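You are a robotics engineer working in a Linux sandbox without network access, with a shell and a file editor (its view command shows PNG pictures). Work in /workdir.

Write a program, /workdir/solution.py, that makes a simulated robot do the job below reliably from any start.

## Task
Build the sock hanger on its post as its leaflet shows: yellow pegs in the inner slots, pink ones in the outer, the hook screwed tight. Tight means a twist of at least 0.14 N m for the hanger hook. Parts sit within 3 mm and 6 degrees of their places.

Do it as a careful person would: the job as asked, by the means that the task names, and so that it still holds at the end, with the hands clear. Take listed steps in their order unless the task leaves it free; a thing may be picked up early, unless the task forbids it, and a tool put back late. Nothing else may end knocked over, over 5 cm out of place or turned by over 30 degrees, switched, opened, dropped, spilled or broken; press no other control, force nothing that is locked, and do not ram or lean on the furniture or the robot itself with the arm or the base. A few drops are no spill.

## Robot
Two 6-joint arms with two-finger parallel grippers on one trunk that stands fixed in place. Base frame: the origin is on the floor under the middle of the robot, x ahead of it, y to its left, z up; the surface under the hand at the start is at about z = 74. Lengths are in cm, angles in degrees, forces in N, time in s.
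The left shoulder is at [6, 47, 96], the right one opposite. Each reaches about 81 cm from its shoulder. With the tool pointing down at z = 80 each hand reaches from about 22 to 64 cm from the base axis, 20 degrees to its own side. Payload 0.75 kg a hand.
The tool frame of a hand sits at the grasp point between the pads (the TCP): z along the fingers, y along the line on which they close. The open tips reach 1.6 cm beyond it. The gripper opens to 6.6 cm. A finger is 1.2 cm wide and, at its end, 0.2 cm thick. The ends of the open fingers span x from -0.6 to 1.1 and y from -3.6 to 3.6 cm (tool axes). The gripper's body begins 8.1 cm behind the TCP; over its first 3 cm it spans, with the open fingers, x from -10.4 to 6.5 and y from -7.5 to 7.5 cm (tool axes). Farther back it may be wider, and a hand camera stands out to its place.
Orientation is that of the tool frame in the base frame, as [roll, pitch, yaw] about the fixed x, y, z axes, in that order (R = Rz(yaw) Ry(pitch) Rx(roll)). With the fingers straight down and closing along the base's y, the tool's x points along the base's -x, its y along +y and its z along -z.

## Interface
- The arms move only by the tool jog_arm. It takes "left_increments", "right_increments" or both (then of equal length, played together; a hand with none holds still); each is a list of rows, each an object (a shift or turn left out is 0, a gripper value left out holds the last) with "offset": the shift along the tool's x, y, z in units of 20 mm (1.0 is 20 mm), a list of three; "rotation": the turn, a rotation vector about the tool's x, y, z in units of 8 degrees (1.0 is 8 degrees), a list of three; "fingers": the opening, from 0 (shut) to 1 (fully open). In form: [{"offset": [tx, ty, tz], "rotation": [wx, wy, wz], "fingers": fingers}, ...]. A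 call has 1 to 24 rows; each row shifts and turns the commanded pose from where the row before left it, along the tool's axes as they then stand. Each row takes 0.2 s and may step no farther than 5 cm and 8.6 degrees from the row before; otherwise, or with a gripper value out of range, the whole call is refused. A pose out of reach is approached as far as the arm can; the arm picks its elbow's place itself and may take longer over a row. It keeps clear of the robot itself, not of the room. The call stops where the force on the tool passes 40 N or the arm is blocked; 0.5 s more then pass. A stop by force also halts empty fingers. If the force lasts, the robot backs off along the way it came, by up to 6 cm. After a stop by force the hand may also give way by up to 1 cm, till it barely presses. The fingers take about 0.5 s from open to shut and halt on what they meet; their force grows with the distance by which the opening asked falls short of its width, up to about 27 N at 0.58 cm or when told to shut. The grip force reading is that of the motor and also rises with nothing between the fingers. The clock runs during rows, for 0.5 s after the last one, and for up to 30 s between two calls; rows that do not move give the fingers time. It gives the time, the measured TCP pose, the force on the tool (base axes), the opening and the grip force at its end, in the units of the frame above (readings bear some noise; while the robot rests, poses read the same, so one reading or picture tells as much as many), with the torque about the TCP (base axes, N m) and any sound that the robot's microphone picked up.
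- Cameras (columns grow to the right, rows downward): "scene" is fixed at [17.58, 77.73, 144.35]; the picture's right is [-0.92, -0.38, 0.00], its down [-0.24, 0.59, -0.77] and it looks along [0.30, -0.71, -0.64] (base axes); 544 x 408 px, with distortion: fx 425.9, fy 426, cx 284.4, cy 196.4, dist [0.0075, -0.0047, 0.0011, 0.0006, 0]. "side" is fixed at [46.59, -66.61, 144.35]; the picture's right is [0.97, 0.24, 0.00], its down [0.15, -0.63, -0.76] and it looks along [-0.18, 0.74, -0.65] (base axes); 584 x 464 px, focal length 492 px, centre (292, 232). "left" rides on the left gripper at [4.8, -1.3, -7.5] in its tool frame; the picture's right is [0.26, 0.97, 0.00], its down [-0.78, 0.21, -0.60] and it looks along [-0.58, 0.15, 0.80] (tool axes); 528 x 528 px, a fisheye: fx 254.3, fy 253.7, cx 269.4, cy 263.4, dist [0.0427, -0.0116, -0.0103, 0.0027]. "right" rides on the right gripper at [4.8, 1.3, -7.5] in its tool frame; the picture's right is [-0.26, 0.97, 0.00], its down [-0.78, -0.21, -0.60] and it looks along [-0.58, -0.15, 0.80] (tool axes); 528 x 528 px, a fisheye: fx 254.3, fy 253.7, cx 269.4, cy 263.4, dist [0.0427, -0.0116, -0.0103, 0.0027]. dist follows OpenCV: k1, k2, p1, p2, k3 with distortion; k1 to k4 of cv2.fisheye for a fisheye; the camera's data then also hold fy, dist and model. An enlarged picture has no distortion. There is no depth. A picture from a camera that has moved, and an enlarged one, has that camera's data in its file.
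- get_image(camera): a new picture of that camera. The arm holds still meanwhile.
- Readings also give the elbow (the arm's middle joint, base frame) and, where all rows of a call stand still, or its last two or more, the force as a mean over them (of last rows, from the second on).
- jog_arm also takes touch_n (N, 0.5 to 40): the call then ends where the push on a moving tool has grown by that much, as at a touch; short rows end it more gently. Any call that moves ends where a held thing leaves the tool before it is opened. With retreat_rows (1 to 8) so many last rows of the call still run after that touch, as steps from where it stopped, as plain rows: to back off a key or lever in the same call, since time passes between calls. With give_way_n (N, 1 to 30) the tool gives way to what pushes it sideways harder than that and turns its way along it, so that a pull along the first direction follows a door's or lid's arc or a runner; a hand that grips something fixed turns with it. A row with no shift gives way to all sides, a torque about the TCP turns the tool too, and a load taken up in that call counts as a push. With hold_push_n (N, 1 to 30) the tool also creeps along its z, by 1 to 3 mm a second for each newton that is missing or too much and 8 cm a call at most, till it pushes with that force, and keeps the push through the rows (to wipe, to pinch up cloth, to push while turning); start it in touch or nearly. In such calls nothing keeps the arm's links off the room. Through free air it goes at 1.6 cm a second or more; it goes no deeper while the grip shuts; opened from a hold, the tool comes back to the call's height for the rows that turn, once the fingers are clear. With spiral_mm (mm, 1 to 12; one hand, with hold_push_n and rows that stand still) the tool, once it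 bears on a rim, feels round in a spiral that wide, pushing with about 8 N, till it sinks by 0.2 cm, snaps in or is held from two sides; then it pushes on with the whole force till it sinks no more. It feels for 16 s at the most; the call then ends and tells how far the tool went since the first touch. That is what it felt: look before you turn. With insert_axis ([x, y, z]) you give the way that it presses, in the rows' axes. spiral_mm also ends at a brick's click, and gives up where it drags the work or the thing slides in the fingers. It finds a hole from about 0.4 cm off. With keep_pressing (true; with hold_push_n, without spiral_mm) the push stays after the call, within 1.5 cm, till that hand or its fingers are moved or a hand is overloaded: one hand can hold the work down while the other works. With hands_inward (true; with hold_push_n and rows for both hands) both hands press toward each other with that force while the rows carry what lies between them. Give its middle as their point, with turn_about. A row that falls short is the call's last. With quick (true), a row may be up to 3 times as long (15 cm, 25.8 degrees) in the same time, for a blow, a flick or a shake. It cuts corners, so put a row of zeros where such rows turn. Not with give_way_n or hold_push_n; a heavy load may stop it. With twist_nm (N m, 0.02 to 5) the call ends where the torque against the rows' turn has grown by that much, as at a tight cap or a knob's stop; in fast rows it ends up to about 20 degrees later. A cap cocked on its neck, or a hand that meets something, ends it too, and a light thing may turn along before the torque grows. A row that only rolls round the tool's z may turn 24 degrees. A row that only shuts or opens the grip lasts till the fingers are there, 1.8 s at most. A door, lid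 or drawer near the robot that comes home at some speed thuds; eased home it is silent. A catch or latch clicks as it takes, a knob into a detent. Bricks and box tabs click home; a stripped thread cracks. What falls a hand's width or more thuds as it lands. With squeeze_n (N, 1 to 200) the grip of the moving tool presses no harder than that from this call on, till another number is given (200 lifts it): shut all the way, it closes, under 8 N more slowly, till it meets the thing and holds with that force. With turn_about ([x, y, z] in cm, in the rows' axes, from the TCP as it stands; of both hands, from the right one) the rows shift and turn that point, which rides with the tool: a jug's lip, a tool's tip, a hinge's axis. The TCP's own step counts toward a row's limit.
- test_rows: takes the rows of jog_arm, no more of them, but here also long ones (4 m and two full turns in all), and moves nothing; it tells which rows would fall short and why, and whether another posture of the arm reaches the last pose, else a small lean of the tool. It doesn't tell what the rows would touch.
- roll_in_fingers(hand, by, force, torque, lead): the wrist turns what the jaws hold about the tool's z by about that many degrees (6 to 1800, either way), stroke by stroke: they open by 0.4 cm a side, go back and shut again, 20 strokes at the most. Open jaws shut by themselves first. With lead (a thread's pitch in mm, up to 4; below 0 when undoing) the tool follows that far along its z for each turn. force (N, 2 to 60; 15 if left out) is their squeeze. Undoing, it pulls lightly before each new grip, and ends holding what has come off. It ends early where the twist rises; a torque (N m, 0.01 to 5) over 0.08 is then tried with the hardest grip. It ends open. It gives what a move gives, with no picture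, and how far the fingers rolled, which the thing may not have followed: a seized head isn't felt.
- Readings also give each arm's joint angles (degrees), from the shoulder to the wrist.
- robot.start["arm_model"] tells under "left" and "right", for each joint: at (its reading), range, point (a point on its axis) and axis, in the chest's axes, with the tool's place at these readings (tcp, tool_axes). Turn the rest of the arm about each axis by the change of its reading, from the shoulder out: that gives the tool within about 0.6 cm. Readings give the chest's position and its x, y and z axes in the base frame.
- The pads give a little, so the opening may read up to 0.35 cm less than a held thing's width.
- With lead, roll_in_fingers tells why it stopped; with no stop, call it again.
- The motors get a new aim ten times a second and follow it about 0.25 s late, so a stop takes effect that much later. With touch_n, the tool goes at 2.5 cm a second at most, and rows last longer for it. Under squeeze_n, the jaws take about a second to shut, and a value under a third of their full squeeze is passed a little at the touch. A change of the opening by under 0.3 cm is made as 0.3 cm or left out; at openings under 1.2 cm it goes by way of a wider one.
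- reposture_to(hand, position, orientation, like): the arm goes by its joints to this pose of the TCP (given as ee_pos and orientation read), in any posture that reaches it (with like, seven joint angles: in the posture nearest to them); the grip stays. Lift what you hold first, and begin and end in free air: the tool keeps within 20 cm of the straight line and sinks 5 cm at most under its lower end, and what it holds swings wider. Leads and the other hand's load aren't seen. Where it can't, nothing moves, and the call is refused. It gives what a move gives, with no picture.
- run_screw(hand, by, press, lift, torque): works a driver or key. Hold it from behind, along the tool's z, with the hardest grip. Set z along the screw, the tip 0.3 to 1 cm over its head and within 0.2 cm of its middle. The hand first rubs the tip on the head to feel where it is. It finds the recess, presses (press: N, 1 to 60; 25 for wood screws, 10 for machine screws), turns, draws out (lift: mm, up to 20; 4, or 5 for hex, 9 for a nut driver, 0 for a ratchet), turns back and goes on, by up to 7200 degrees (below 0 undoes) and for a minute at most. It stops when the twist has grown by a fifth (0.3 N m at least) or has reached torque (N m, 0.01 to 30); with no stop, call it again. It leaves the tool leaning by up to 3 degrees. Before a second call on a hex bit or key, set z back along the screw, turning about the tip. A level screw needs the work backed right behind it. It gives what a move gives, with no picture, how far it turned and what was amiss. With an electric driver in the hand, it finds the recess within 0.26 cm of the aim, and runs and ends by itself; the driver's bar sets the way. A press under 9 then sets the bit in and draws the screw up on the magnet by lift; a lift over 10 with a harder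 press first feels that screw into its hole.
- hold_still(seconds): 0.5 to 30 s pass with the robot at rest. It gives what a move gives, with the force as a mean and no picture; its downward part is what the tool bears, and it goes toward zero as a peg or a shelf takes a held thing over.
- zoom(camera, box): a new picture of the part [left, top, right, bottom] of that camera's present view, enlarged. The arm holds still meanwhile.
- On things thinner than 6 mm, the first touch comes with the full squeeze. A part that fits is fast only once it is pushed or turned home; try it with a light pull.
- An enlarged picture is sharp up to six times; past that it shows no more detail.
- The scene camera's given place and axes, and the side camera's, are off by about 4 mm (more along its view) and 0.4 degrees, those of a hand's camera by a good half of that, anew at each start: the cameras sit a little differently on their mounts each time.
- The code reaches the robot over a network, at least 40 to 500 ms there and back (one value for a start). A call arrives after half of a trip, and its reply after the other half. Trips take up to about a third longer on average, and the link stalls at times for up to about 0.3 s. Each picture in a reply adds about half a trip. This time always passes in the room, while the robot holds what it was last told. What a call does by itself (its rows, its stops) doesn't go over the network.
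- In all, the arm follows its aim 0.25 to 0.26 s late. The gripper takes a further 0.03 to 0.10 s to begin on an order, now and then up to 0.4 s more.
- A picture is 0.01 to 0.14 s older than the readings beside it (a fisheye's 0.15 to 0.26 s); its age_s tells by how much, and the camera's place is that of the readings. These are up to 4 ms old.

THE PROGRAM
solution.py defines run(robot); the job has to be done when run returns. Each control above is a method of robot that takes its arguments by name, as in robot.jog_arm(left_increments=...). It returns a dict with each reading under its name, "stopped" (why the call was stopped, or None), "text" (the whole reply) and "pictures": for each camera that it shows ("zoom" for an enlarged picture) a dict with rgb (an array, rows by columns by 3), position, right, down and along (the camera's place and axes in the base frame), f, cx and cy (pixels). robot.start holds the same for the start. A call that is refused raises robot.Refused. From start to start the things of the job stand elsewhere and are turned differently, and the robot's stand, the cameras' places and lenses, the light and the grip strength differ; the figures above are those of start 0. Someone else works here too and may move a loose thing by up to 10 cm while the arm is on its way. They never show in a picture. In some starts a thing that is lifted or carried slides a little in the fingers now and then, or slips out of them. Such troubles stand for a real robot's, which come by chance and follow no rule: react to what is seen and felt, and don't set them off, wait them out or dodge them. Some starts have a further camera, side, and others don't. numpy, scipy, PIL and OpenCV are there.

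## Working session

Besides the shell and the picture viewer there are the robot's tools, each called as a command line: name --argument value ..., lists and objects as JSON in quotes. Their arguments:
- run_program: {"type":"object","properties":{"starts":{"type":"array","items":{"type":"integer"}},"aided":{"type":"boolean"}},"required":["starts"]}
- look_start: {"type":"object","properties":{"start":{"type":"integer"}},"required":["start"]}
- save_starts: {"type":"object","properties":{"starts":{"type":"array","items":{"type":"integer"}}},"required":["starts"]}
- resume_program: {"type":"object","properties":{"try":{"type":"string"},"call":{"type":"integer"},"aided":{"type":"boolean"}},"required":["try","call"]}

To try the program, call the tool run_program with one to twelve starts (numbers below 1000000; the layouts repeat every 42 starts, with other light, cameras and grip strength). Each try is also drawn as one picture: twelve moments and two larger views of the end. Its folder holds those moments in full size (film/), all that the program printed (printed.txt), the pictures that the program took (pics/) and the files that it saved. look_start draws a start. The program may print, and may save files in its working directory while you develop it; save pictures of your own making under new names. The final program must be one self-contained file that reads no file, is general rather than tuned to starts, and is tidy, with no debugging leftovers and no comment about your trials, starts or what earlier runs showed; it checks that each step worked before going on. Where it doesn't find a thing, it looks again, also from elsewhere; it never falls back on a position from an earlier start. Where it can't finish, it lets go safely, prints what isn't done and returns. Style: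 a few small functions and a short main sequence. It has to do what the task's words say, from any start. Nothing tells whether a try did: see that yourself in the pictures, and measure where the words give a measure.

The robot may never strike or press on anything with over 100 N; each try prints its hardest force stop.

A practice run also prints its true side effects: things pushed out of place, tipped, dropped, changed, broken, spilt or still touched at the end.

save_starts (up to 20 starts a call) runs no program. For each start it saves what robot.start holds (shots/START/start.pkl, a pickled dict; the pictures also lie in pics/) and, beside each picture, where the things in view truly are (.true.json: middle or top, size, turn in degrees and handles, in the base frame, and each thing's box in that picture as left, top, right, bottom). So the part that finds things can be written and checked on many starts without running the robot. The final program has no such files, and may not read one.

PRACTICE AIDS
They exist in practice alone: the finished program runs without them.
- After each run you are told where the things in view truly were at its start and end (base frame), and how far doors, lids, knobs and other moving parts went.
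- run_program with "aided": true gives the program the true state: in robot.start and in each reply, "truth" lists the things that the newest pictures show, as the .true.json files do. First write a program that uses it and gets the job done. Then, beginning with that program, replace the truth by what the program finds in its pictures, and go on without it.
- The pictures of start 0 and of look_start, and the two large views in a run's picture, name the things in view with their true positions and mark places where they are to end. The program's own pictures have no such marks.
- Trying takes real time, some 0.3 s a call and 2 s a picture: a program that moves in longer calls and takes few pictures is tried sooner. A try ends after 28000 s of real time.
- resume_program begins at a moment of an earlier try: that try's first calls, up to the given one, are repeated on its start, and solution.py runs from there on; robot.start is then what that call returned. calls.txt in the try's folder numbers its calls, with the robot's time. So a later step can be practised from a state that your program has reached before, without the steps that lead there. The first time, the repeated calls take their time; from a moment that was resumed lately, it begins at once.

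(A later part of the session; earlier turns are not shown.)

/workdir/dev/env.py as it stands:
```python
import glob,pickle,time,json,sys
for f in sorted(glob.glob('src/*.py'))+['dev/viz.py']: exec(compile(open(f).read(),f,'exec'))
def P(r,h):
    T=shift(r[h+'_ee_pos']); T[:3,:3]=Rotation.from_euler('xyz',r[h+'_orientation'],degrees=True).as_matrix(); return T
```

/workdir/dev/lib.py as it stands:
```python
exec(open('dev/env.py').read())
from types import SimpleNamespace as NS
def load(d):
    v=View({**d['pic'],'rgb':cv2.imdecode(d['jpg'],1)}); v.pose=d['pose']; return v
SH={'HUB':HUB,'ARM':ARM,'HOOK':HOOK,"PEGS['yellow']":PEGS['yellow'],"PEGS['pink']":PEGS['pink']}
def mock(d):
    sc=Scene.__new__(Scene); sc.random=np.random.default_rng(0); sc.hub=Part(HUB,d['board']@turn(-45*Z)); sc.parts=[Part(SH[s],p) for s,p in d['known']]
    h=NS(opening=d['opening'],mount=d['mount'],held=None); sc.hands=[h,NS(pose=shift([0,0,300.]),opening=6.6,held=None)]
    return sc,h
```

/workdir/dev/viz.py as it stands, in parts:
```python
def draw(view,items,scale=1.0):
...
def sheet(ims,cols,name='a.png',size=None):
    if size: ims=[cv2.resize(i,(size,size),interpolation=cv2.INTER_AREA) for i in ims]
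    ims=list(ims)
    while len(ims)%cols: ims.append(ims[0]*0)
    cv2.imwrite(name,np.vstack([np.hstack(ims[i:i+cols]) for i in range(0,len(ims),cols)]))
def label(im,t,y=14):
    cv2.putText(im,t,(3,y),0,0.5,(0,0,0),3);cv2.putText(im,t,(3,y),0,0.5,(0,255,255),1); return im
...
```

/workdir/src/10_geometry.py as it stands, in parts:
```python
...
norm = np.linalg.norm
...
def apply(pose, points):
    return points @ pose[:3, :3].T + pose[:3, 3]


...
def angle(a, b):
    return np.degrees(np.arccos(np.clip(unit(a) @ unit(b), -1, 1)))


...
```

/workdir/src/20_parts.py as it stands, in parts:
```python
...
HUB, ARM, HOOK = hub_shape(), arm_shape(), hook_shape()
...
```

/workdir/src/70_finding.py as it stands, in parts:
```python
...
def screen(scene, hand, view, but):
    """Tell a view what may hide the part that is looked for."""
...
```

run_program --starts '[0,1,2,3,4,5,6,7,8,9,10,11]' --aided true

```text
start 0: the program ran to its end; ended at 136 s after 75 calls; force stops 0; side effects: none; picture: runs/020_start0/film.png
truly, at the start (base frame, cm): hanger arm middle [53.8, 14.0, 75.5], turned -101.0 degrees; hanger arm middle [42.1, 14.5, 75.5], turned 168.0 degrees; hanger arm middle [47.4, 27.7, 75.8], turned 146.0 degrees; hanger arm middle [29.2, 35.4, 76.8], turned -90.0 degrees; yellow peg middle [47.7, -15.0, 79.0], turned -90.0 degrees; yellow peg middle [47.7, -25.0, 79.0], turned -90.0 degrees; yellow peg middle [39.7, -30.0, 79.0], turned -90.0 degrees; yellow peg middle [39.7, -20.0, 79.0], turned -90.0 degrees; pink peg middle [47.7, -20.0, 79.0], turned -90.0 degrees; pink peg middle [47.7, -30.0, 79.0], turned -90.0 degrees; pink peg middle [39.7, -15.0, 79.0], turned -90.0 degrees; pink peg middle [39.7, -25.0, 79.0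], turned -90.0 degrees; hanger hook middle [30.7, -19.0, 80.0], turned -90.0 degrees; hanger hub middle [40.2, 6.0, 83.4], turned -45.0 degrees; sock hanger board middle [40.7, 6.0, 77.8], turned -90.0 degrees
truly, at the end (base frame, cm): hanger arm middle [53.8, 14.0, 75.5], turned -101.0 degrees; hanger arm middle [42.1, 14.5, 75.5], turned 168.0 degrees; hanger arm middle [47.4, 27.7, 75.8], turned 146.0 degrees; hanger arm middle [29.2, 35.4, 76.8], turned -90.0 degrees; yellow peg middle [47.7, -15.0, 79.0], turned -90.0 degrees; yellow peg middle [47.7, -25.0, 79.0], turned -90.0 degrees; yellow peg middle [39.7, -30.0, 79.0], turned -90.0 degrees; yellow peg middle [39.7, -20.0, 79.0], turned -90.0 degrees; pink peg middle [47.7, -20.0, 79.0], turned -90.0 degrees; pink peg middle [47.7, -30.0, 79.0], turned -90.0 degrees; pink peg middle [39.7, -15.0, 79.0], turned -90.0 degrees; pink peg middle [39.7, -25.0, 79.0], turned -90.0 degrees; hanger hook middle [30.7, -19.0, 80.0], turned -90.0 degrees; hanger hub middle [40.2, 6.0, 83.4], turned -45.0 degrees

start 1: the program ran to its end; ended at 157 s after 86 calls; force stops 0; side effects: none; picture: runs/020_start1/film.png
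truly, at the start (base frame, cm): hanger arm middle [56.5, 20.1, 75.5], turned -54.0 degrees; hanger arm middle [60.1, 42.0, 75.5], turned -94.0 degrees; hanger arm middle [39.9, 50.0, 76.4], turned -106.0 degrees; hanger arm middle [34.3, 18.3, 75.5], turned -128.0 degrees; yellow peg middle [52.7, -10.0, 79.0], turned -90.0 degrees; yellow peg middle [52.7, -20.0, 79.0], turned -90.0 degrees; yellow peg middle [44.7, -25.0, 79.0], turned -90.0 degrees; yellow peg middle [44.7, -15.0, 79.0], turned -90.0 degrees; pink peg middle [52.7, -15.0, 79.0], turned -90.0 degrees; pink peg middle [52.7, -25.0, 79.0], turned -90.0 degrees; pink peg middle [44.7, -10.0, 79.0], turned -90.0 degrees; pink peg middle [44.7, -20.0, 79.0], turned -90.0 degrees; hanger hook middle [30.3, -12.9, 77.5], turned 114.0 degrees; hanger hub middle [45.2, 11.0, 83.4], turned -45.0 degrees; sock hanger board middle [45.7, 11.0, 77.8], turned -90.0 degrees
truly, at the end (base frame, cm): hanger arm middle [56.5, 20.1, 75.5], turned -54.0 degrees; hanger arm middle [60.1, 42.0, 75.5], turned -94.0 degrees; hanger arm middle [39.9, 50.0, 76.4], turned -106.0 degrees; hanger arm middle [34.3, 18.3, 75.5], turned -128.0 degrees; yellow peg middle [52.7, -10.0, 79.0], turned -90.0 degrees; yellow peg middle [52.7, -20.0, 79.0], turned -90.0 degrees; yellow peg middle [44.7, -25.0, 79.0], turned -90.0 degrees; yellow peg middle [44.7, -15.0, 79.0], turned -90.0 degrees; pink peg middle [52.7, -15.0, 79.0], turned -90.0 degrees; pink peg middle [52.7, -25.0, 79.0], turned -90.0 degrees; pink peg middle [44.7, -10.0, 79.0], turned -90.0 degrees; pink peg middle [44.7, -20.0, 79.0], turned -90.0 degrees; hanger hook middle [30.3, -12.9, 77.5], turned 114.0 degrees; hanger hub middle [45.2, 11.0, 83.4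], turned -45.0 degrees

start 2: the program ran to its end; ended at 146 s after 74 calls; force stops 0; side effects: none; picture: runs/020_start2/film.png
truly, at the start (base frame, cm): hanger arm middle [70.6, 27.5, 75.5], turned 82.0 degrees; hanger arm middle [63.1, -0.3, 75.5], turned -94.0 degrees; hanger arm middle [46.2, 25.3, 76.8], turned -90.0 degrees; hanger arm middle [33.6, 30.4, 75.1], turned -112.0 degrees; yellow peg middle [57.7, -25.0, 79.0], turned -90.0 degrees; yellow peg middle [57.7, -35.0, 79.0], turned -90.0 degrees; yellow peg middle [49.7, -40.0, 79.0], turned -90.0 degrees; yellow peg middle [49.7, -30.0, 79.0], turned -90.0 degrees; pink peg middle [57.7, -30.0, 79.0], turned -90.0 degrees; pink peg middle [57.7, -40.0, 79.0], turned -90.0 degrees; pink peg middle [49.7, -25.0, 79.0], turned -90.0 degrees; pink peg middle [49.7, -35.0, 79.0], turned -90.0 degrees; hanger hook middle [36.6, -30.0, 77.2], turned 157.0 degrees; hanger hub middle [50.2, -4.0, 83.4], turned -45.0 degrees; sock hanger board middle [50.7, -4.0, 77.8], turned -90.0 degrees
truly, at the end (base frame, cm): hanger arm middle [70.6, 27.5, 75.5], turned 82.0 degrees; hanger arm middle [63.1, -0.3, 75.5], turned -94.0 degrees; hanger arm middle [46.2, 25.3, 76.8], turned -90.0 degrees; hanger arm middle [33.6, 30.4, 75.1], turned -112.0 degrees; yellow peg middle [57.7, -25.0, 79.0], turned -90.0 degrees; yellow peg middle [57.7, -35.0, 79.0], turned -90.0 degrees; yellow peg middle [49.7, -40.0, 79.0], turned -90.0 degrees; yellow peg middle [49.7, -30.0, 79.0], turned -90.0 degrees; pink peg middle [57.7, -30.0, 79.0], turned -90.0 degrees; pink peg middle [57.7, -40.0, 79.0], turned -90.0 degrees; pink peg middle [49.7, -25.0, 79.0], turned -90.0 degrees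; pink peg middle [49.7, -35.0, 79.0], turned -90.0 degrees; hanger hook middle [36.6, -30.0, 77.2], turned 157.0 degrees

start 3: the program ran to its end; ended at 126 s after 69 calls; force stops 0; side effects: none; picture: runs/020_start3/film.png
truly, at the start (base frame, cm): hanger arm middle [58.4, 24.5, 75.5], turned 87.0 degrees; hanger arm middle [48.2, 30.3, 76.8], turned -90.0 degrees; hanger arm middle [41.6, 18.2, 75.5], turned -71.0 degrees; hanger arm middle [37.0, 35.0, 76.7], turned -16.0 degrees; yellow peg middle [52.7, -20.0, 79.0], turned -90.0 degrees; yellow peg middle [52.7, -30.0, 79.0], turned -90.0 degrees; yellow peg middle [44.7, -35.0, 79.0], turned -90.0 degrees; yellow peg middle [44.7, -25.0, 79.0], turned -90.0 degrees; pink peg middle [52.7, -25.0, 79.0], turned -90.0 degrees; pink peg middle [52.7, -35.0, 79.0], turned -90.0 degrees; pink peg middle [44.7, -20.0, 79.0], turned -90.0 degrees; pink peg middle [44.7, -30.0, 79.0], turned -90.0 degrees; hanger hook middle [32.3, -21.0, 77.5], turned 52.0 degrees; hanger hub middle [45.2, 1.0, 83.4], turned -45.0 degrees; sock hanger board middle [45.7, 1.0, 77.8], turned -90.0 degrees
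truly, at the end (base frame, cm): hanger arm middle [58.4, 24.5, 75.5], turned 87.0 degrees; hanger arm middle [48.2, 30.3, 76.8], turned -90.0 degrees; hanger arm middle [41.6, 18.2, 75.5], turned -71.0 degrees; hanger arm middle [37.0, 35.0, 76.7], turned -16.0 degrees; yellow peg middle [52.7, -20.0, 79.0], turned -90.0 degrees; yellow peg middle [52.7, -30.0, 79.0], turned -90.0 degrees; yellow peg middle [44.7, -35.0, 79.0], turned -90.0 degrees; yellow peg middle [44.7, -25.0, 79.0], turned -90.0 degrees; pink peg middle [52.7, -25.0, 79.0], turned -90.0 degrees; pink peg middle [52.7, -35.0, 79.0], turned -90.0 degrees; pink peg middle [44.7, -20.0, 79.0], turned -90.0 degrees; pink peg middle [44.7, -30.0, 79.0], turned -90.0 degrees; hanger hook middle [32.3, -21.0, 77.5], turned 52.0 degrees

start 4: the program ran to its end; ended at 136 s after 76 calls; force stops 0; side effects: none; picture: runs/020_start4/film.png
truly, at the start (base frame, cm): hanger arm middle [35.1, 31.4, 76.0], turned 113.0 degrees; hanger arm middle [52.7, 32.2, 75.8], turned 121.0 degrees; hanger arm middle [52.6, 13.8, 75.5], turned -179.0 degrees; hanger arm middle [41.8, 19.3, 76.1], turned -90.0 degrees; yellow peg middle [52.7, -25.0, 79.0], turned -90.0 degrees; yellow peg middle [52.7, -35.0, 79.0], turned -90.0 degrees; yellow peg middle [44.7, -40.0, 79.0], turned -90.0 degrees; yellow peg middle [44.7, -30.0, 79.0], turned -90.0 degrees; pink peg middle [52.7, -30.0, 79.0], turned -90.0 degrees; pink peg middle [52.7, -40.0, 79.0], turned -90.0 degrees; pink peg middle [44.7, -25.0, 79.0], turned -90.0 degrees; pink peg middle [44.7, -35.0, 79.0], turned -90.0 degrees; hanger hook middle [37.4, -30.7, 77.5], turned 46.0 degrees; hanger hub middle [45.2, -4.0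, 83.4], turned -45.0 degrees; sock hanger board middle [45.7, -4.0, 77.8], turned -90.0 degrees
truly, at the end (base frame, cm): hanger arm middle [35.1, 31.4, 76.0], turned 113.0 degrees; hanger arm middle [52.7, 32.2, 75.8], turned 121.0 degrees; hanger arm middle [52.6, 13.8, 75.5], turned -179.0 degrees; hanger arm middle [41.8, 19.3, 76.1], turned -90.0 degrees; yellow peg middle [52.7, -25.0, 79.0], turned -90.0 degrees; yellow peg middle [52.7, -35.0, 79.0], turned -90.0 degrees; yellow peg middle [44.7, -40.0, 79.0], turned -90.0 degrees; yellow peg middle [44.7, -30.0, 79.0], turned -90.0 degrees; pink peg middle [52.7, -30.0, 79.0], turned -90.0 degrees; pink peg middle [52.7, -40.0, 79.0], turned -90.0 degrees; pink peg middle [44.7, -25.0, 79.0], turned -90.0 degrees; pink peg middle [44.7, -35.0, 79.0], turned -90.0 degrees; hanger hook middle [37.4, -30.7, 77.5], turned 46.0 degrees

start 5: the program ran to its end; ended at 145 s after 72 calls; force stops 0; side effects: none; picture: runs/020_start5/film.png
truly, at the start (base frame, cm): hanger arm middle [59.1, 40.9, 75.1], turned 55.0 degrees; hanger arm middle [42.7, 9.7, 75.5], turned -116.0 degrees; hanger arm middle [41.2, 30.3, 76.8], turned -90.0 degrees; hanger arm middle [51.0, 26.3, 76.0], turned -73.0 degrees; yellow peg middle [52.7, -20.0, 79.0], turned -90.0 degrees; yellow peg middle [52.7, -30.0, 79.0], turned -90.0 degrees; yellow peg middle [44.7, -35.0, 79.0], turned -90.0 degrees; yellow peg middle [44.7, -25.0, 79.0], turned -90.0 degrees; pink peg middle [52.7, -25.0, 79.0], turned -90.0 degrees; pink peg middle [52.7, -35.0, 79.0], turned -90.0 degrees; pink peg middle [44.7, -20.0, 79.0], turned -90.0 degrees; pink peg middle [44.7, -30.0, 79.0], turned -90.0 degrees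; hanger hook middle [32.7, -23.3, 77.5], turned 46.0 degrees; hanger hub middle [45.2, 1.0, 83.4], turned -45.0 degrees; sock hanger board middle [45.7, 1.0, 77.8], turned -90.0 degrees; sock hanger leaflet middle [73.3, 2.4, 87.3], turned -91.0 degrees
truly, at the end (base frame, cm): hanger arm middle [59.1, 40.9, 75.1], turned 55.0 degrees; hanger arm middle [42.7, 9.7, 75.5], turned -116.0 degrees; hanger arm middle [41.2, 30.3, 76.8], turned -90.0 degrees; hanger arm middle [51.0, 26.3, 76.0], turned -73.0 degrees; yellow peg middle [52.7, -20.0, 79.0], turned -90.0 degrees; yellow peg middle [52.7, -30.0, 79.0], turned -90.0 degrees; yellow peg middle [44.7, -35.0, 79.0], turned -90.0 degrees; yellow peg middle [44.7, -25.0, 79.0], turned -90.0 degrees; pink peg middle [52.7, -25.0, 79.0], turned -90.0 degrees; pink peg middle [52.7, -35.0, 79.0], turned -90.0 degrees; pink peg middle [44.7, -20.0, 79.0], turned -90.0 degrees; pink peg middle [44.7, -30.0, 79.0], turned -90.0 degrees; hanger hook middle [32.7, -23.3, 77.5], turned 46.0 degrees

start 6: the program ran to its end; ended at 146 s after 81 calls; force stops 0; side effects: none; picture: runs/020_start6/film.png
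truly, at the start (base frame, cm): hanger arm middle [57.0, 37.5, 75.8], turned 64.0 degrees; hanger arm middle [34.7, 40.6, 75.4], turned 178.0 degrees; hanger arm middle [53.6, 8.4, 75.5], turned -93.0 degrees; hanger arm middle [36.8, 30.2, 76.0], turned 5.0 degrees; yellow peg middle [52.7, -20.0, 79.0], turned -90.0 degrees; yellow peg middle [52.7, -30.0, 79.0], turned -90.0 degrees; yellow peg middle [44.7, -35.0, 79.0], turned -90.0 degrees; yellow peg middle [44.7, -25.0, 79.0], turned -90.0 degrees; pink peg middle [52.7, -25.0, 79.0], turned -90.0 degrees; pink peg middle [52.7, -35.0, 79.0], turned -90.0 degrees; pink peg middle [44.7, -20.0, 79.0], turned -90.0 degrees; pink peg middle [44.7, -30.0, 79.0], turned -90.0 degrees; hanger hook middle [31.7, -22.0, 77.5], turned 90.0 degrees; hanger hub middle [45.2, 1.0, 83.4], turned -45.0 degrees; sock hanger board middle [45.7, 1.0, 77.8], turned -90.0 degrees
truly, at the end (base frame, cm): hanger arm middle [57.0, 37.5, 75.8], turned 64.0 degrees; hanger arm middle [34.7, 40.6, 75.4], turned 178.0 degrees; hanger arm middle [53.6, 8.4, 75.5], turned -93.0 degrees; hanger arm middle [36.8, 30.2, 76.0], turned 5.0 degrees; yellow peg middle [52.7, -20.0, 79.0], turned -90.0 degrees; yellow peg middle [52.7, -30.0, 79.0], turned -90.0 degrees; yellow peg middle [44.7, -35.0, 79.0], turned -90.0 degrees; yellow peg middle [44.7, -25.0, 79.0], turned -90.0 degrees; pink peg middle [52.7, -25.0, 79.0], turned -90.0 degrees; pink peg middle [52.7, -35.0, 79.0], turned -90.0 degrees; pink peg middle [44.7, -20.0, 79.0], turned -90.0 degrees; pink peg middle [44.7, -30.0, 79.0], turned -90.0 degrees; hanger hook middle [31.7, -22.0, 77.5], turned 90.0 degrees

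start 7: the program ran to its end; ended at 139 s after 71 calls; force stops 0; side effects: none; picture: runs/020_start7/film.png
truly, at the start (base frame, cm): hanger arm middle [60.5, 24.3, 76.7], turned 94.0 degrees; hanger arm middle [52.8, 30.7, 76.8], turned -111.0 degrees; hanger arm middle [47.1, 16.3, 75.5], turned 134.0 degrees; hanger arm middle [39.6, 23.6, 76.4], turned -177.0 degrees; yellow peg middle [57.7, -20.0, 79.0], turned -90.0 degrees; yellow peg middle [57.7, -30.0, 79.0], turned -90.0 degrees; yellow peg middle [49.7, -35.0, 79.0], turned -90.0 degrees; yellow peg middle [49.7, -25.0, 79.0], turned -90.0 degrees; pink peg middle [57.7, -25.0, 79.0], turned -90.0 degrees; pink peg middle [57.7, -35.0, 79.0], turned -90.0 degrees; pink peg middle [49.7, -20.0, 79.0], turned -90.0 degrees; pink peg middle [49.7, -30.0, 79.0], turned -90.0 degrees; hanger hook middle [39.3, -23.3, 77.5], turned -2.0 degrees; hanger hub middle [50.2, 1.0, 83.4], turned -45.0 degrees; new impeller middle [58.9, -77.0, 75.2], turned -90.0 degrees; sock hanger board middle [50.7, 1.0, 77.8], turned -90.0 degrees
truly, at the end (base frame, cm): hanger arm middle [60.5, 24.3, 76.7], turned 94.0 degrees; hanger arm middle [52.8, 30.7, 76.8], turned -111.0 degrees; hanger arm middle [47.1, 16.3, 75.5], turned 134.0 degrees; hanger arm middle [39.6, 23.6, 76.4], turned -177.0 degrees; yellow peg middle [57.7, -20.0, 79.0], turned -90.0 degrees; yellow peg middle [57.7, -30.0, 79.0], turned -90.0 degrees; yellow peg middle [49.7, -35.0, 79.0], turned -90.0 degrees; yellow peg middle [49.7, -25.0, 79.0], turned -90.0 degrees; pink peg middle [57.7, -25.0, 79.0], turned -90.0 degrees; pink peg middle [57.7, -35.0, 79.0], turned -90.0 degrees; pink peg middle [49.7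, -20.0, 79.0], turned -90.0 degrees; pink peg middle [49.7, -30.0, 79.0], turned -90.0 degrees; hanger hook middle [39.3, -23.3, 77.5], turned -2.0 degrees

start 8: the program ran to its end; ended at 151 s after 73 calls; force stops 0; side effects: none; picture: runs/020_start8/film.png
truly, at the start (base frame, cm): hanger arm middle [54.6, 35.4, 75.3], turned -118.0 degrees; hanger arm middle [55.2, 25.3, 76.0], turned -173.0 degrees; hanger arm middle [49.2, 8.3, 75.5], turned -31.0 degrees; hanger arm middle [64.6, 9.7, 75.5], turned 40.0 degrees; yellow peg middle [62.7, -25.0, 79.0], turned -90.0 degrees; yellow peg middle [62.7, -35.0, 79.0], turned -90.0 degrees; yellow peg middle [54.7, -40.0, 79.0], turned -90.0 degrees; yellow peg middle [54.7, -30.0, 79.0], turned -90.0 degrees; pink peg middle [62.7, -30.0, 79.0], turned -90.0 degrees; pink peg middle [62.7, -40.0, 79.0], turned -90.0 degrees; pink peg middle [54.7, -25.0, 79.0], turned -90.0 degrees; pink peg middle [54.7, -35.0, 79.0], turned -90.0 degrees; hanger hook middle [39.6, -28.0, 77.5], turned -97.0 degrees; hanger hub middle [55.2, -4.0, 83.4], turned -45.0 degrees; sock hanger board middle [55.7, -4.0, 77.8], turned -90.0 degrees
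truly, at the end (base frame, cm): hanger arm middle [54.6, 35.4, 75.3], turned -118.0 degrees; hanger arm middle [55.2, 25.3, 76.0], turned -173.0 degrees; hanger arm middle [49.2, 8.3, 75.5], turned -31.0 degrees; hanger arm middle [64.6, 9.7, 75.5], turned 40.0 degrees; yellow peg middle [62.7, -25.0, 79.0], turned -90.0 degrees; yellow peg middle [62.7, -35.0, 79.0], turned -90.0 degrees; yellow peg middle [54.7, -40.0, 79.0], turned -90.0 degrees; yellow peg middle [54.7, -30.0, 79.0], turned -90.0 degrees; pink peg middle [62.7, -30.0, 79.0], turned -90.0 degrees; pink peg middle [62.7, -40.0, 79.0], turned -90.0 degrees; pink peg middle [54.7, -25.0, 79.0], turned -90.0 degrees; pink peg middle [54.7, -35.0, 79.0], turned -90.0 degrees; hanger hook middle [39.6, -28.0, 77.5], turned -97.0 degrees

start 9: the program ran to its end; ended at 133 s after 70 calls; force stops 0; side effects: none; picture: runs/020_start9/film.png
truly, at the start (base frame, cm): hanger arm middle [67.3, 46.1, 75.0], turned -174.0 degrees; hanger arm middle [34.8, 23.8, 75.1], turned -129.0 degrees; hanger arm middle [45.9, 41.0, 76.8], turned -105.0 degrees; hanger arm middle [53.6, 25.1, 75.5], turned 45.0 degrees; yellow peg middle [57.7, -10.0, 79.0], turned -90.0 degrees; yellow peg middle [57.7, -20.0, 79.0], turned -90.0 degrees; yellow peg middle [49.7, -25.0, 79.0], turned -90.0 degrees; yellow peg middle [49.7, -15.0, 79.0], turned -90.0 degrees; pink peg middle [57.7, -15.0, 79.0], turned -90.0 degrees; pink peg middle [57.7, -25.0, 79.0], turned -90.0 degrees; pink peg middle [49.7, -10.0, 79.0], turned -90.0 degrees; pink peg middle [49.7, -20.0, 79.0], turned -90.0 degrees; hanger hook middle [42.6, -14.1, 77.5], turned 164.0 degrees; hanger hub middle [50.2,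 11.0, 83.4], turned -45.0 degrees; sock hanger board middle [50.7, 11.0, 77.8], turned -90.0 degrees
truly, at the end (base frame, cm): hanger arm middle [67.3, 46.1, 75.0], turned -174.0 degrees; hanger arm middle [34.8, 23.8, 75.1], turned -129.0 degrees; hanger arm middle [45.9, 41.0, 76.8], turned -105.0 degrees; hanger arm middle [53.6, 25.1, 75.5], turned 45.0 degrees; yellow peg middle [57.7, -10.0, 79.0], turned -90.0 degrees; yellow peg middle [57.7, -20.0, 79.0], turned -90.0 degrees; yellow peg middle [49.7, -25.0, 79.0], turned -90.0 degrees; yellow peg middle [49.7, -15.0, 79.0], turned -90.0 degrees; pink peg middle [57.7, -15.0, 79.0], turned -90.0 degrees; pink peg middle [57.7, -25.0, 79.0], turned -90.0 degrees; pink peg middle [49.7, -10.0, 79.0], turned -90.0 degrees; pink peg middle [49.7, -20.0, 79.0], turned -90.0 degrees; hanger hook middle [42.6, -14.1, 77.5], turned 164.0 degrees; hanger hub middle [50.2, 11.0, 83.4], turned -45.0 degrees

start 10: the program ran to its end; ended at 170 s after 71 calls; force stops 0; side effects: none; picture: runs/020_start10/film.png
truly, at the start (base frame, cm): hanger arm middle [69.9, 28.2, 76.0], turned -139.0 degrees; hanger arm middle [55.4, 27.0, 76.6], turned 106.0 degrees; hanger arm middle [43.1, 40.4, 76.0], turned -163.0 degrees; hanger arm middle [48.0, 12.1, 75.5], turned -134.0 degrees; yellow peg middle [62.7, -20.0, 79.0], turned -90.0 degrees; yellow peg middle [62.7, -30.0, 79.0], turned -90.0 degrees; yellow peg middle [54.7, -35.0, 79.0], turned -90.0 degrees; yellow peg middle [54.7, -25.0, 79.0], turned -90.0 degrees; pink peg middle [62.7, -25.0, 79.0], turned -90.0 degrees; pink peg middle [62.7, -35.0, 79.0], turned -90.0 degrees; pink peg middle [54.7, -20.0, 79.0],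 turned -90.0 degrees; pink peg middle [54.7, -30.0, 79.0], turned -90.0 degrees; hanger hook middle [42.3, -24.0, 77.5], turned -52.0 degrees; hanger hub middle [55.2, 1.0, 83.4], turned -45.0 degrees; sock hanger board middle [55.7, 1.0, 77.8], turned -90.0 degrees; new impeller middle [63.9, -77.0, 75.2], turned -90.0 degrees
truly, at the end (base frame, cm): hanger arm middle [69.9, 28.2, 76.0], turned -139.0 degrees; hanger arm middle [55.4, 27.0, 76.6], turned 106.0 degrees; hanger arm middle [43.1, 40.4, 76.0], turned -163.0 degrees; hanger arm middle [48.0, 12.1, 75.5], turned -134.0 degrees; yellow peg middle [62.7, -20.0, 79.0], turned -90.0 degrees; yellow peg middle [62.7, -30.0, 79.0], turned -90.0 degrees; yellow peg middle [54.7, -35.0, 79.0], turned -90.0 degrees; yellow peg middle [54.7, -25.0, 79.0], turned -90.0 degrees; pink peg middle [62.7, -25.0, 79.0], turned -90.0 degrees; pink peg middle [62.7, -35.0, 79.0], turned -90.0 degrees; pink peg middle [54.7, -20.0, 79.0], turned -90.0 degrees; pink peg middle [54.7, -30.0, 79.0], turned -90.0 degrees; hanger hook middle [42.3, -24.0, 77.5], turned -52.0 degrees

start 11: the program ran to its end; ended at 164 s after 73 calls; force stops 0; side effects: none; picture: runs/020_start11/film.png
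truly, at the start (base frame, cm): hanger arm middle [53.5, 23.0, 75.5], turned 179.0 degrees; hanger arm middle [61.3, 36.0, 76.4], turned 175.0 degrees; hanger arm middle [36.7, 24.5, 75.1], turned -168.0 degrees; hanger arm middle [41.5, 32.4, 76.8], turned -160.0 degrees; yellow peg middle [57.7, -15.0, 79.0], turned -90.0 degrees; yellow peg middle [57.7, -25.0, 79.0], turned -90.0 degrees; yellow peg middle [49.7, -30.0, 79.0], turned -90.0 degrees; yellow peg middle [49.7, -20.0, 79.0], turned -90.0 degrees; pink peg middle [57.7, -20.0, 79.0], turned -90.0 degrees; pink peg middle [57.7, -30.0, 79.0], turned -90.0 degrees; pink peg middle [49.7, -15.0, 79.0], turned -90.0 degrees; pink peg middle [49.7, -25.0, 79.0], turned -90.0 degrees; hanger hook middle [42.1, -22.6, 77.5], turned -15.0 degrees; hanger hub middle [50.2, 6.0, 83.4], turned -45.0 degrees; sock hanger board middle [50.7, 6.0, 77.8], turned -90.0 degrees
truly, at the end (base frame, cm): hanger arm middle [53.5, 23.0, 75.5], turned 179.0 degrees; hanger arm middle [61.3, 36.0, 76.4], turned 175.0 degrees; hanger arm middle [36.7, 24.5, 75.1], turned -168.0 degrees; hanger arm middle [41.5, 32.4, 76.8], turned -160.0 degrees; yellow peg middle [57.7, -15.0, 79.0], turned -90.0 degrees; yellow peg middle [57.7, -25.0, 79.0], turned -90.0 degrees; yellow peg middle [49.7, -30.0, 79.0], turned -90.0 degrees; yellow peg middle [49.7, -20.0, 79.0], turned -90.0 degrees; pink peg middle [57.7, -20.0, 79.0], turned -90.0 degrees; pink peg middle [57.7, -30.0, 79.0], turned -90.0 degrees; pink peg middle [49.7, -15.0, 79.0], turned -90.0 degrees; pink peg middle [49.7, -25.0, 79.0], turned -90.0 degrees; hanger hook middle [42.1, -22.6, 77.5], turned -15.0 degrees
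```

```bash
cd /workdir && cat > dev/ev.py <<'E'
exec(open('dev/lib.py').read())
for run in sorted(glob.glob(sys.argv[1]),key=lambda r:int(r.split('start')[1])):
    n=int(run.split('start')[1]); st=pickle.load(open(sorted(glob.glob(run+'/state_*.pkl'))[0],'rb')); D=pickle.load(open(run+'/views.pkl','rb'))
    TT={(t['name'],tuple(t['centre'])):t for d in D for t in d['truth'] or []}.values(); out=[]; perr=[]
    for p in st['parts'][1:]:
        shape=SH[p['shape'][1]]; c=apply(p['pose'],shape.middle); name={ARM:'hanger arm',HOOK:'hook'}.get(shape,shape.colour+' peg')
        t=min([t for t in TT if name in t['name']],key=lambda t:norm(c-t['centre'])); e=c-t['centre']; dt=angle(p['pose'][:3,2],Z)-t['tilt']
        if 'peg' in name: perr.append((norm(e),abs(dt)))
        else: out.append('%s%.1f/%.0f'%(name[-3],norm(e),dt))
    print(n,len(st['parts'])-1,' '.join(out),'pegs',np.max(perr,0),'idents',sum('spot' in d for d in D),'none',sum(d.get('ok') is False for d in D))
E
python dev/ev.py 'runs/020_*'; grep -h "SURVEY" runs/020*/log.txt
```

```text
0 13 a0.5/0 a0.4/0 o0.6/8 a0.4/1 a2.0/163 pegs [0.59 5.51] idents 20 none 7
1 13 a0.3/1 a1.2/3 a0.6/-3 o0.5/0 a0.4/-1 pegs [ 1.2  16.57] idents 22 none 9
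2 13 a0.3/3 a0.2/0 a0.2/-2 o0.1/0 a0.4/-0 pegs [ 1.24 17.92] idents 17 none 4
3 13 a0.7/0 a0.8/1 a0.7/1 a0.5/0 o0.7/0 pegs [ 1.11 15.34] idents 16 none 3
4 13 a0.4/-1 a0.3/-0 a0.3/1 a0.3/-1 o0.7/-0 pegs [ 1.02 11.79] idents 17 none 4
5 13 a0.5/2 a0.5/-1 a0.4/-0 a0.9/0 o0.7/0 pegs [ 1.18 12.15] idents 15 none 2
6 13 a0.3/0 a0.4/2 a0.7/-0 o0.2/-1 a20.4/-42 pegs [ 1.03 15.75] idents 28 none 15
7 13 a1.2/-2 a1.4/-0 a1.6/11 a1.1/12 o0.6/-1 pegs [ 1.64 16.15] idents 16 none 3
8 13 a0.5/-1 a0.6/-1 a0.3/-3 o0.8/0 a0.2/-0 pegs [ 1.04 21.17] idents 17 none 4
9 13 a0.6/2 a0.4/0 a0.9/1 a0.5/0 o0.7/3 pegs [1.13 1.2 ] idents 14 none 1
10 13 a0.7/-0 a0.7/-1 a0.8/1 a0.6/-1 o0.6/-0 pegs [ 0.76 16.48] idents 14 none 1
11 13 a0.6/3 a0.4/0 a0.8/0 a1.1/-0 o0.8/-0 pegs [ 1.83 14.73] idents 15 none 2
 135.7 SURVEY missing [] cpu 52.10915033
 156.5 SURVEY missing [] cpu 49.155351377
 169.7 SURVEY missing [] cpu 36.170349119
 164.2 SURVEY missing [] cpu 40.036978806
 145.5 SURVEY missing [] cpu 45.929084723
 125.9 SURVEY missing [] cpu 42.544017175
 136.3 SURVEY missing [] cpu 47.417809736
 145.1 SURVEY missing [] cpu 39.71475488
 146.1 SURVEY missing [] cpu 60.317826138
 139.0 SURVEY missing [] cpu 43.935519095
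 150.6 SURVEY missing [] cpu 45.937809153
 133.2 SURVEY missing [] cpu 34.788365607
```

```bash
cd /workdir && cat > dev/u8.py <<'E'
exec(open('dev/lib.py').read())
ims=[]
for run in sorted(glob.glob(sys.argv[1]),key=lambda r:int(r.split('start')[1])):
    D=pickle.load(open(run+'/views.pkl','rb')); TT=[t for d in D for t in d['truth'] or []]
    for i,d in enumerate(D):
        if 'spot' not in d: continue
        s,p,m,sh,_=d['fits'][0]; shape=SH[s]; T=d['pose']@p; c=apply(T,shape.middle); name={ARM:'hanger arm',HOOK:'hook'}.get(shape,shape.colour+' peg')
        t=min([t for t in TT if name in t['name']],key=lambda t:norm(c-t['centre'])); e=norm(c-t['centre']); dt=abs(angle(T[:3,2],Z)-t['tilt'])
        if eval(sys.argv[2]):
            v=load(d); sc,h=mock(d); screen(sc,h,v,None); ims.append(label(draw(v,[(shape,p)]),'%s %d %.2f/%.2f e%.1f dt%.0f'%(run[-7:],i,m,sh,e,dt)))
print(len(ims)); sheet(ims[:18],6,size=320)
E
python dev/u8.py 'runs/020_*' "d['ok'] and (e>1.3 or dt>7)"
```

```text
27
```

View /workdir/a.png

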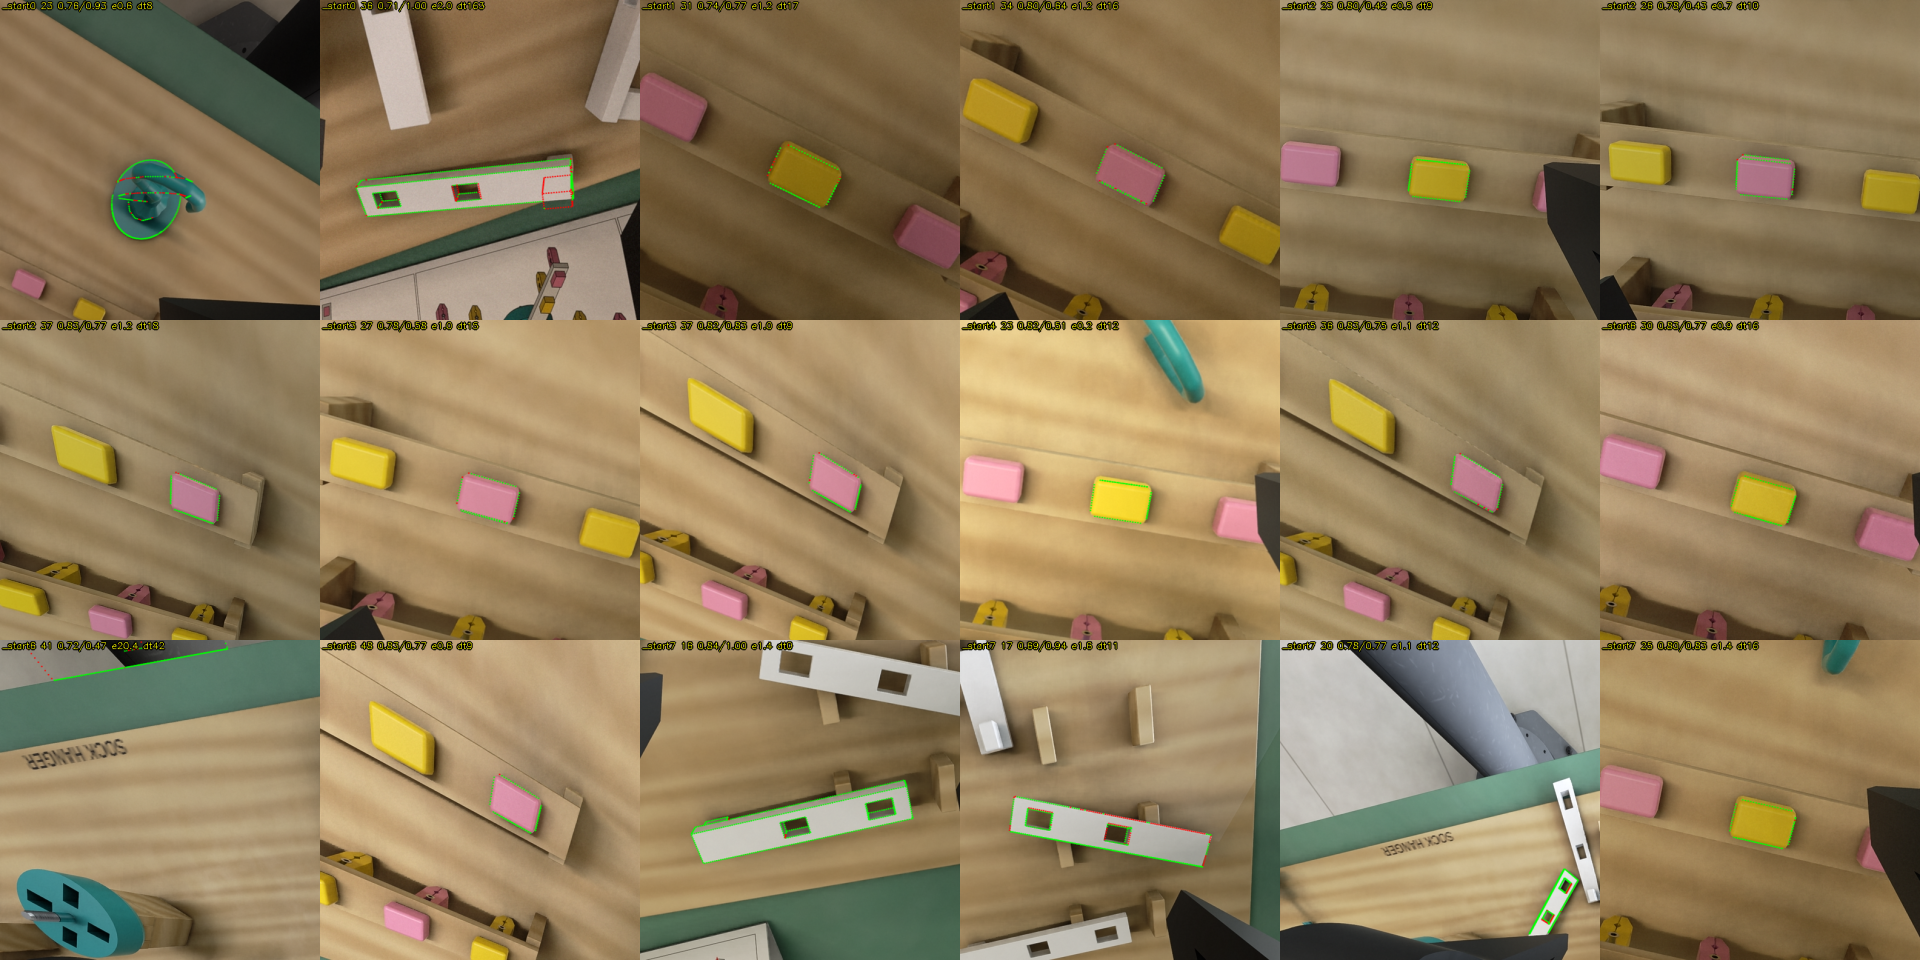

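```bash
cd /workdir && python dev/u8.py 'runs/020_start[016]' "not d['ok'] and (shape is not ARM or (abs(d['spot'][0]-d['board'][0,3])<17 and norm((d['spot']-d['board'][:3,3])[:2])>7))"
```

```text
24
```

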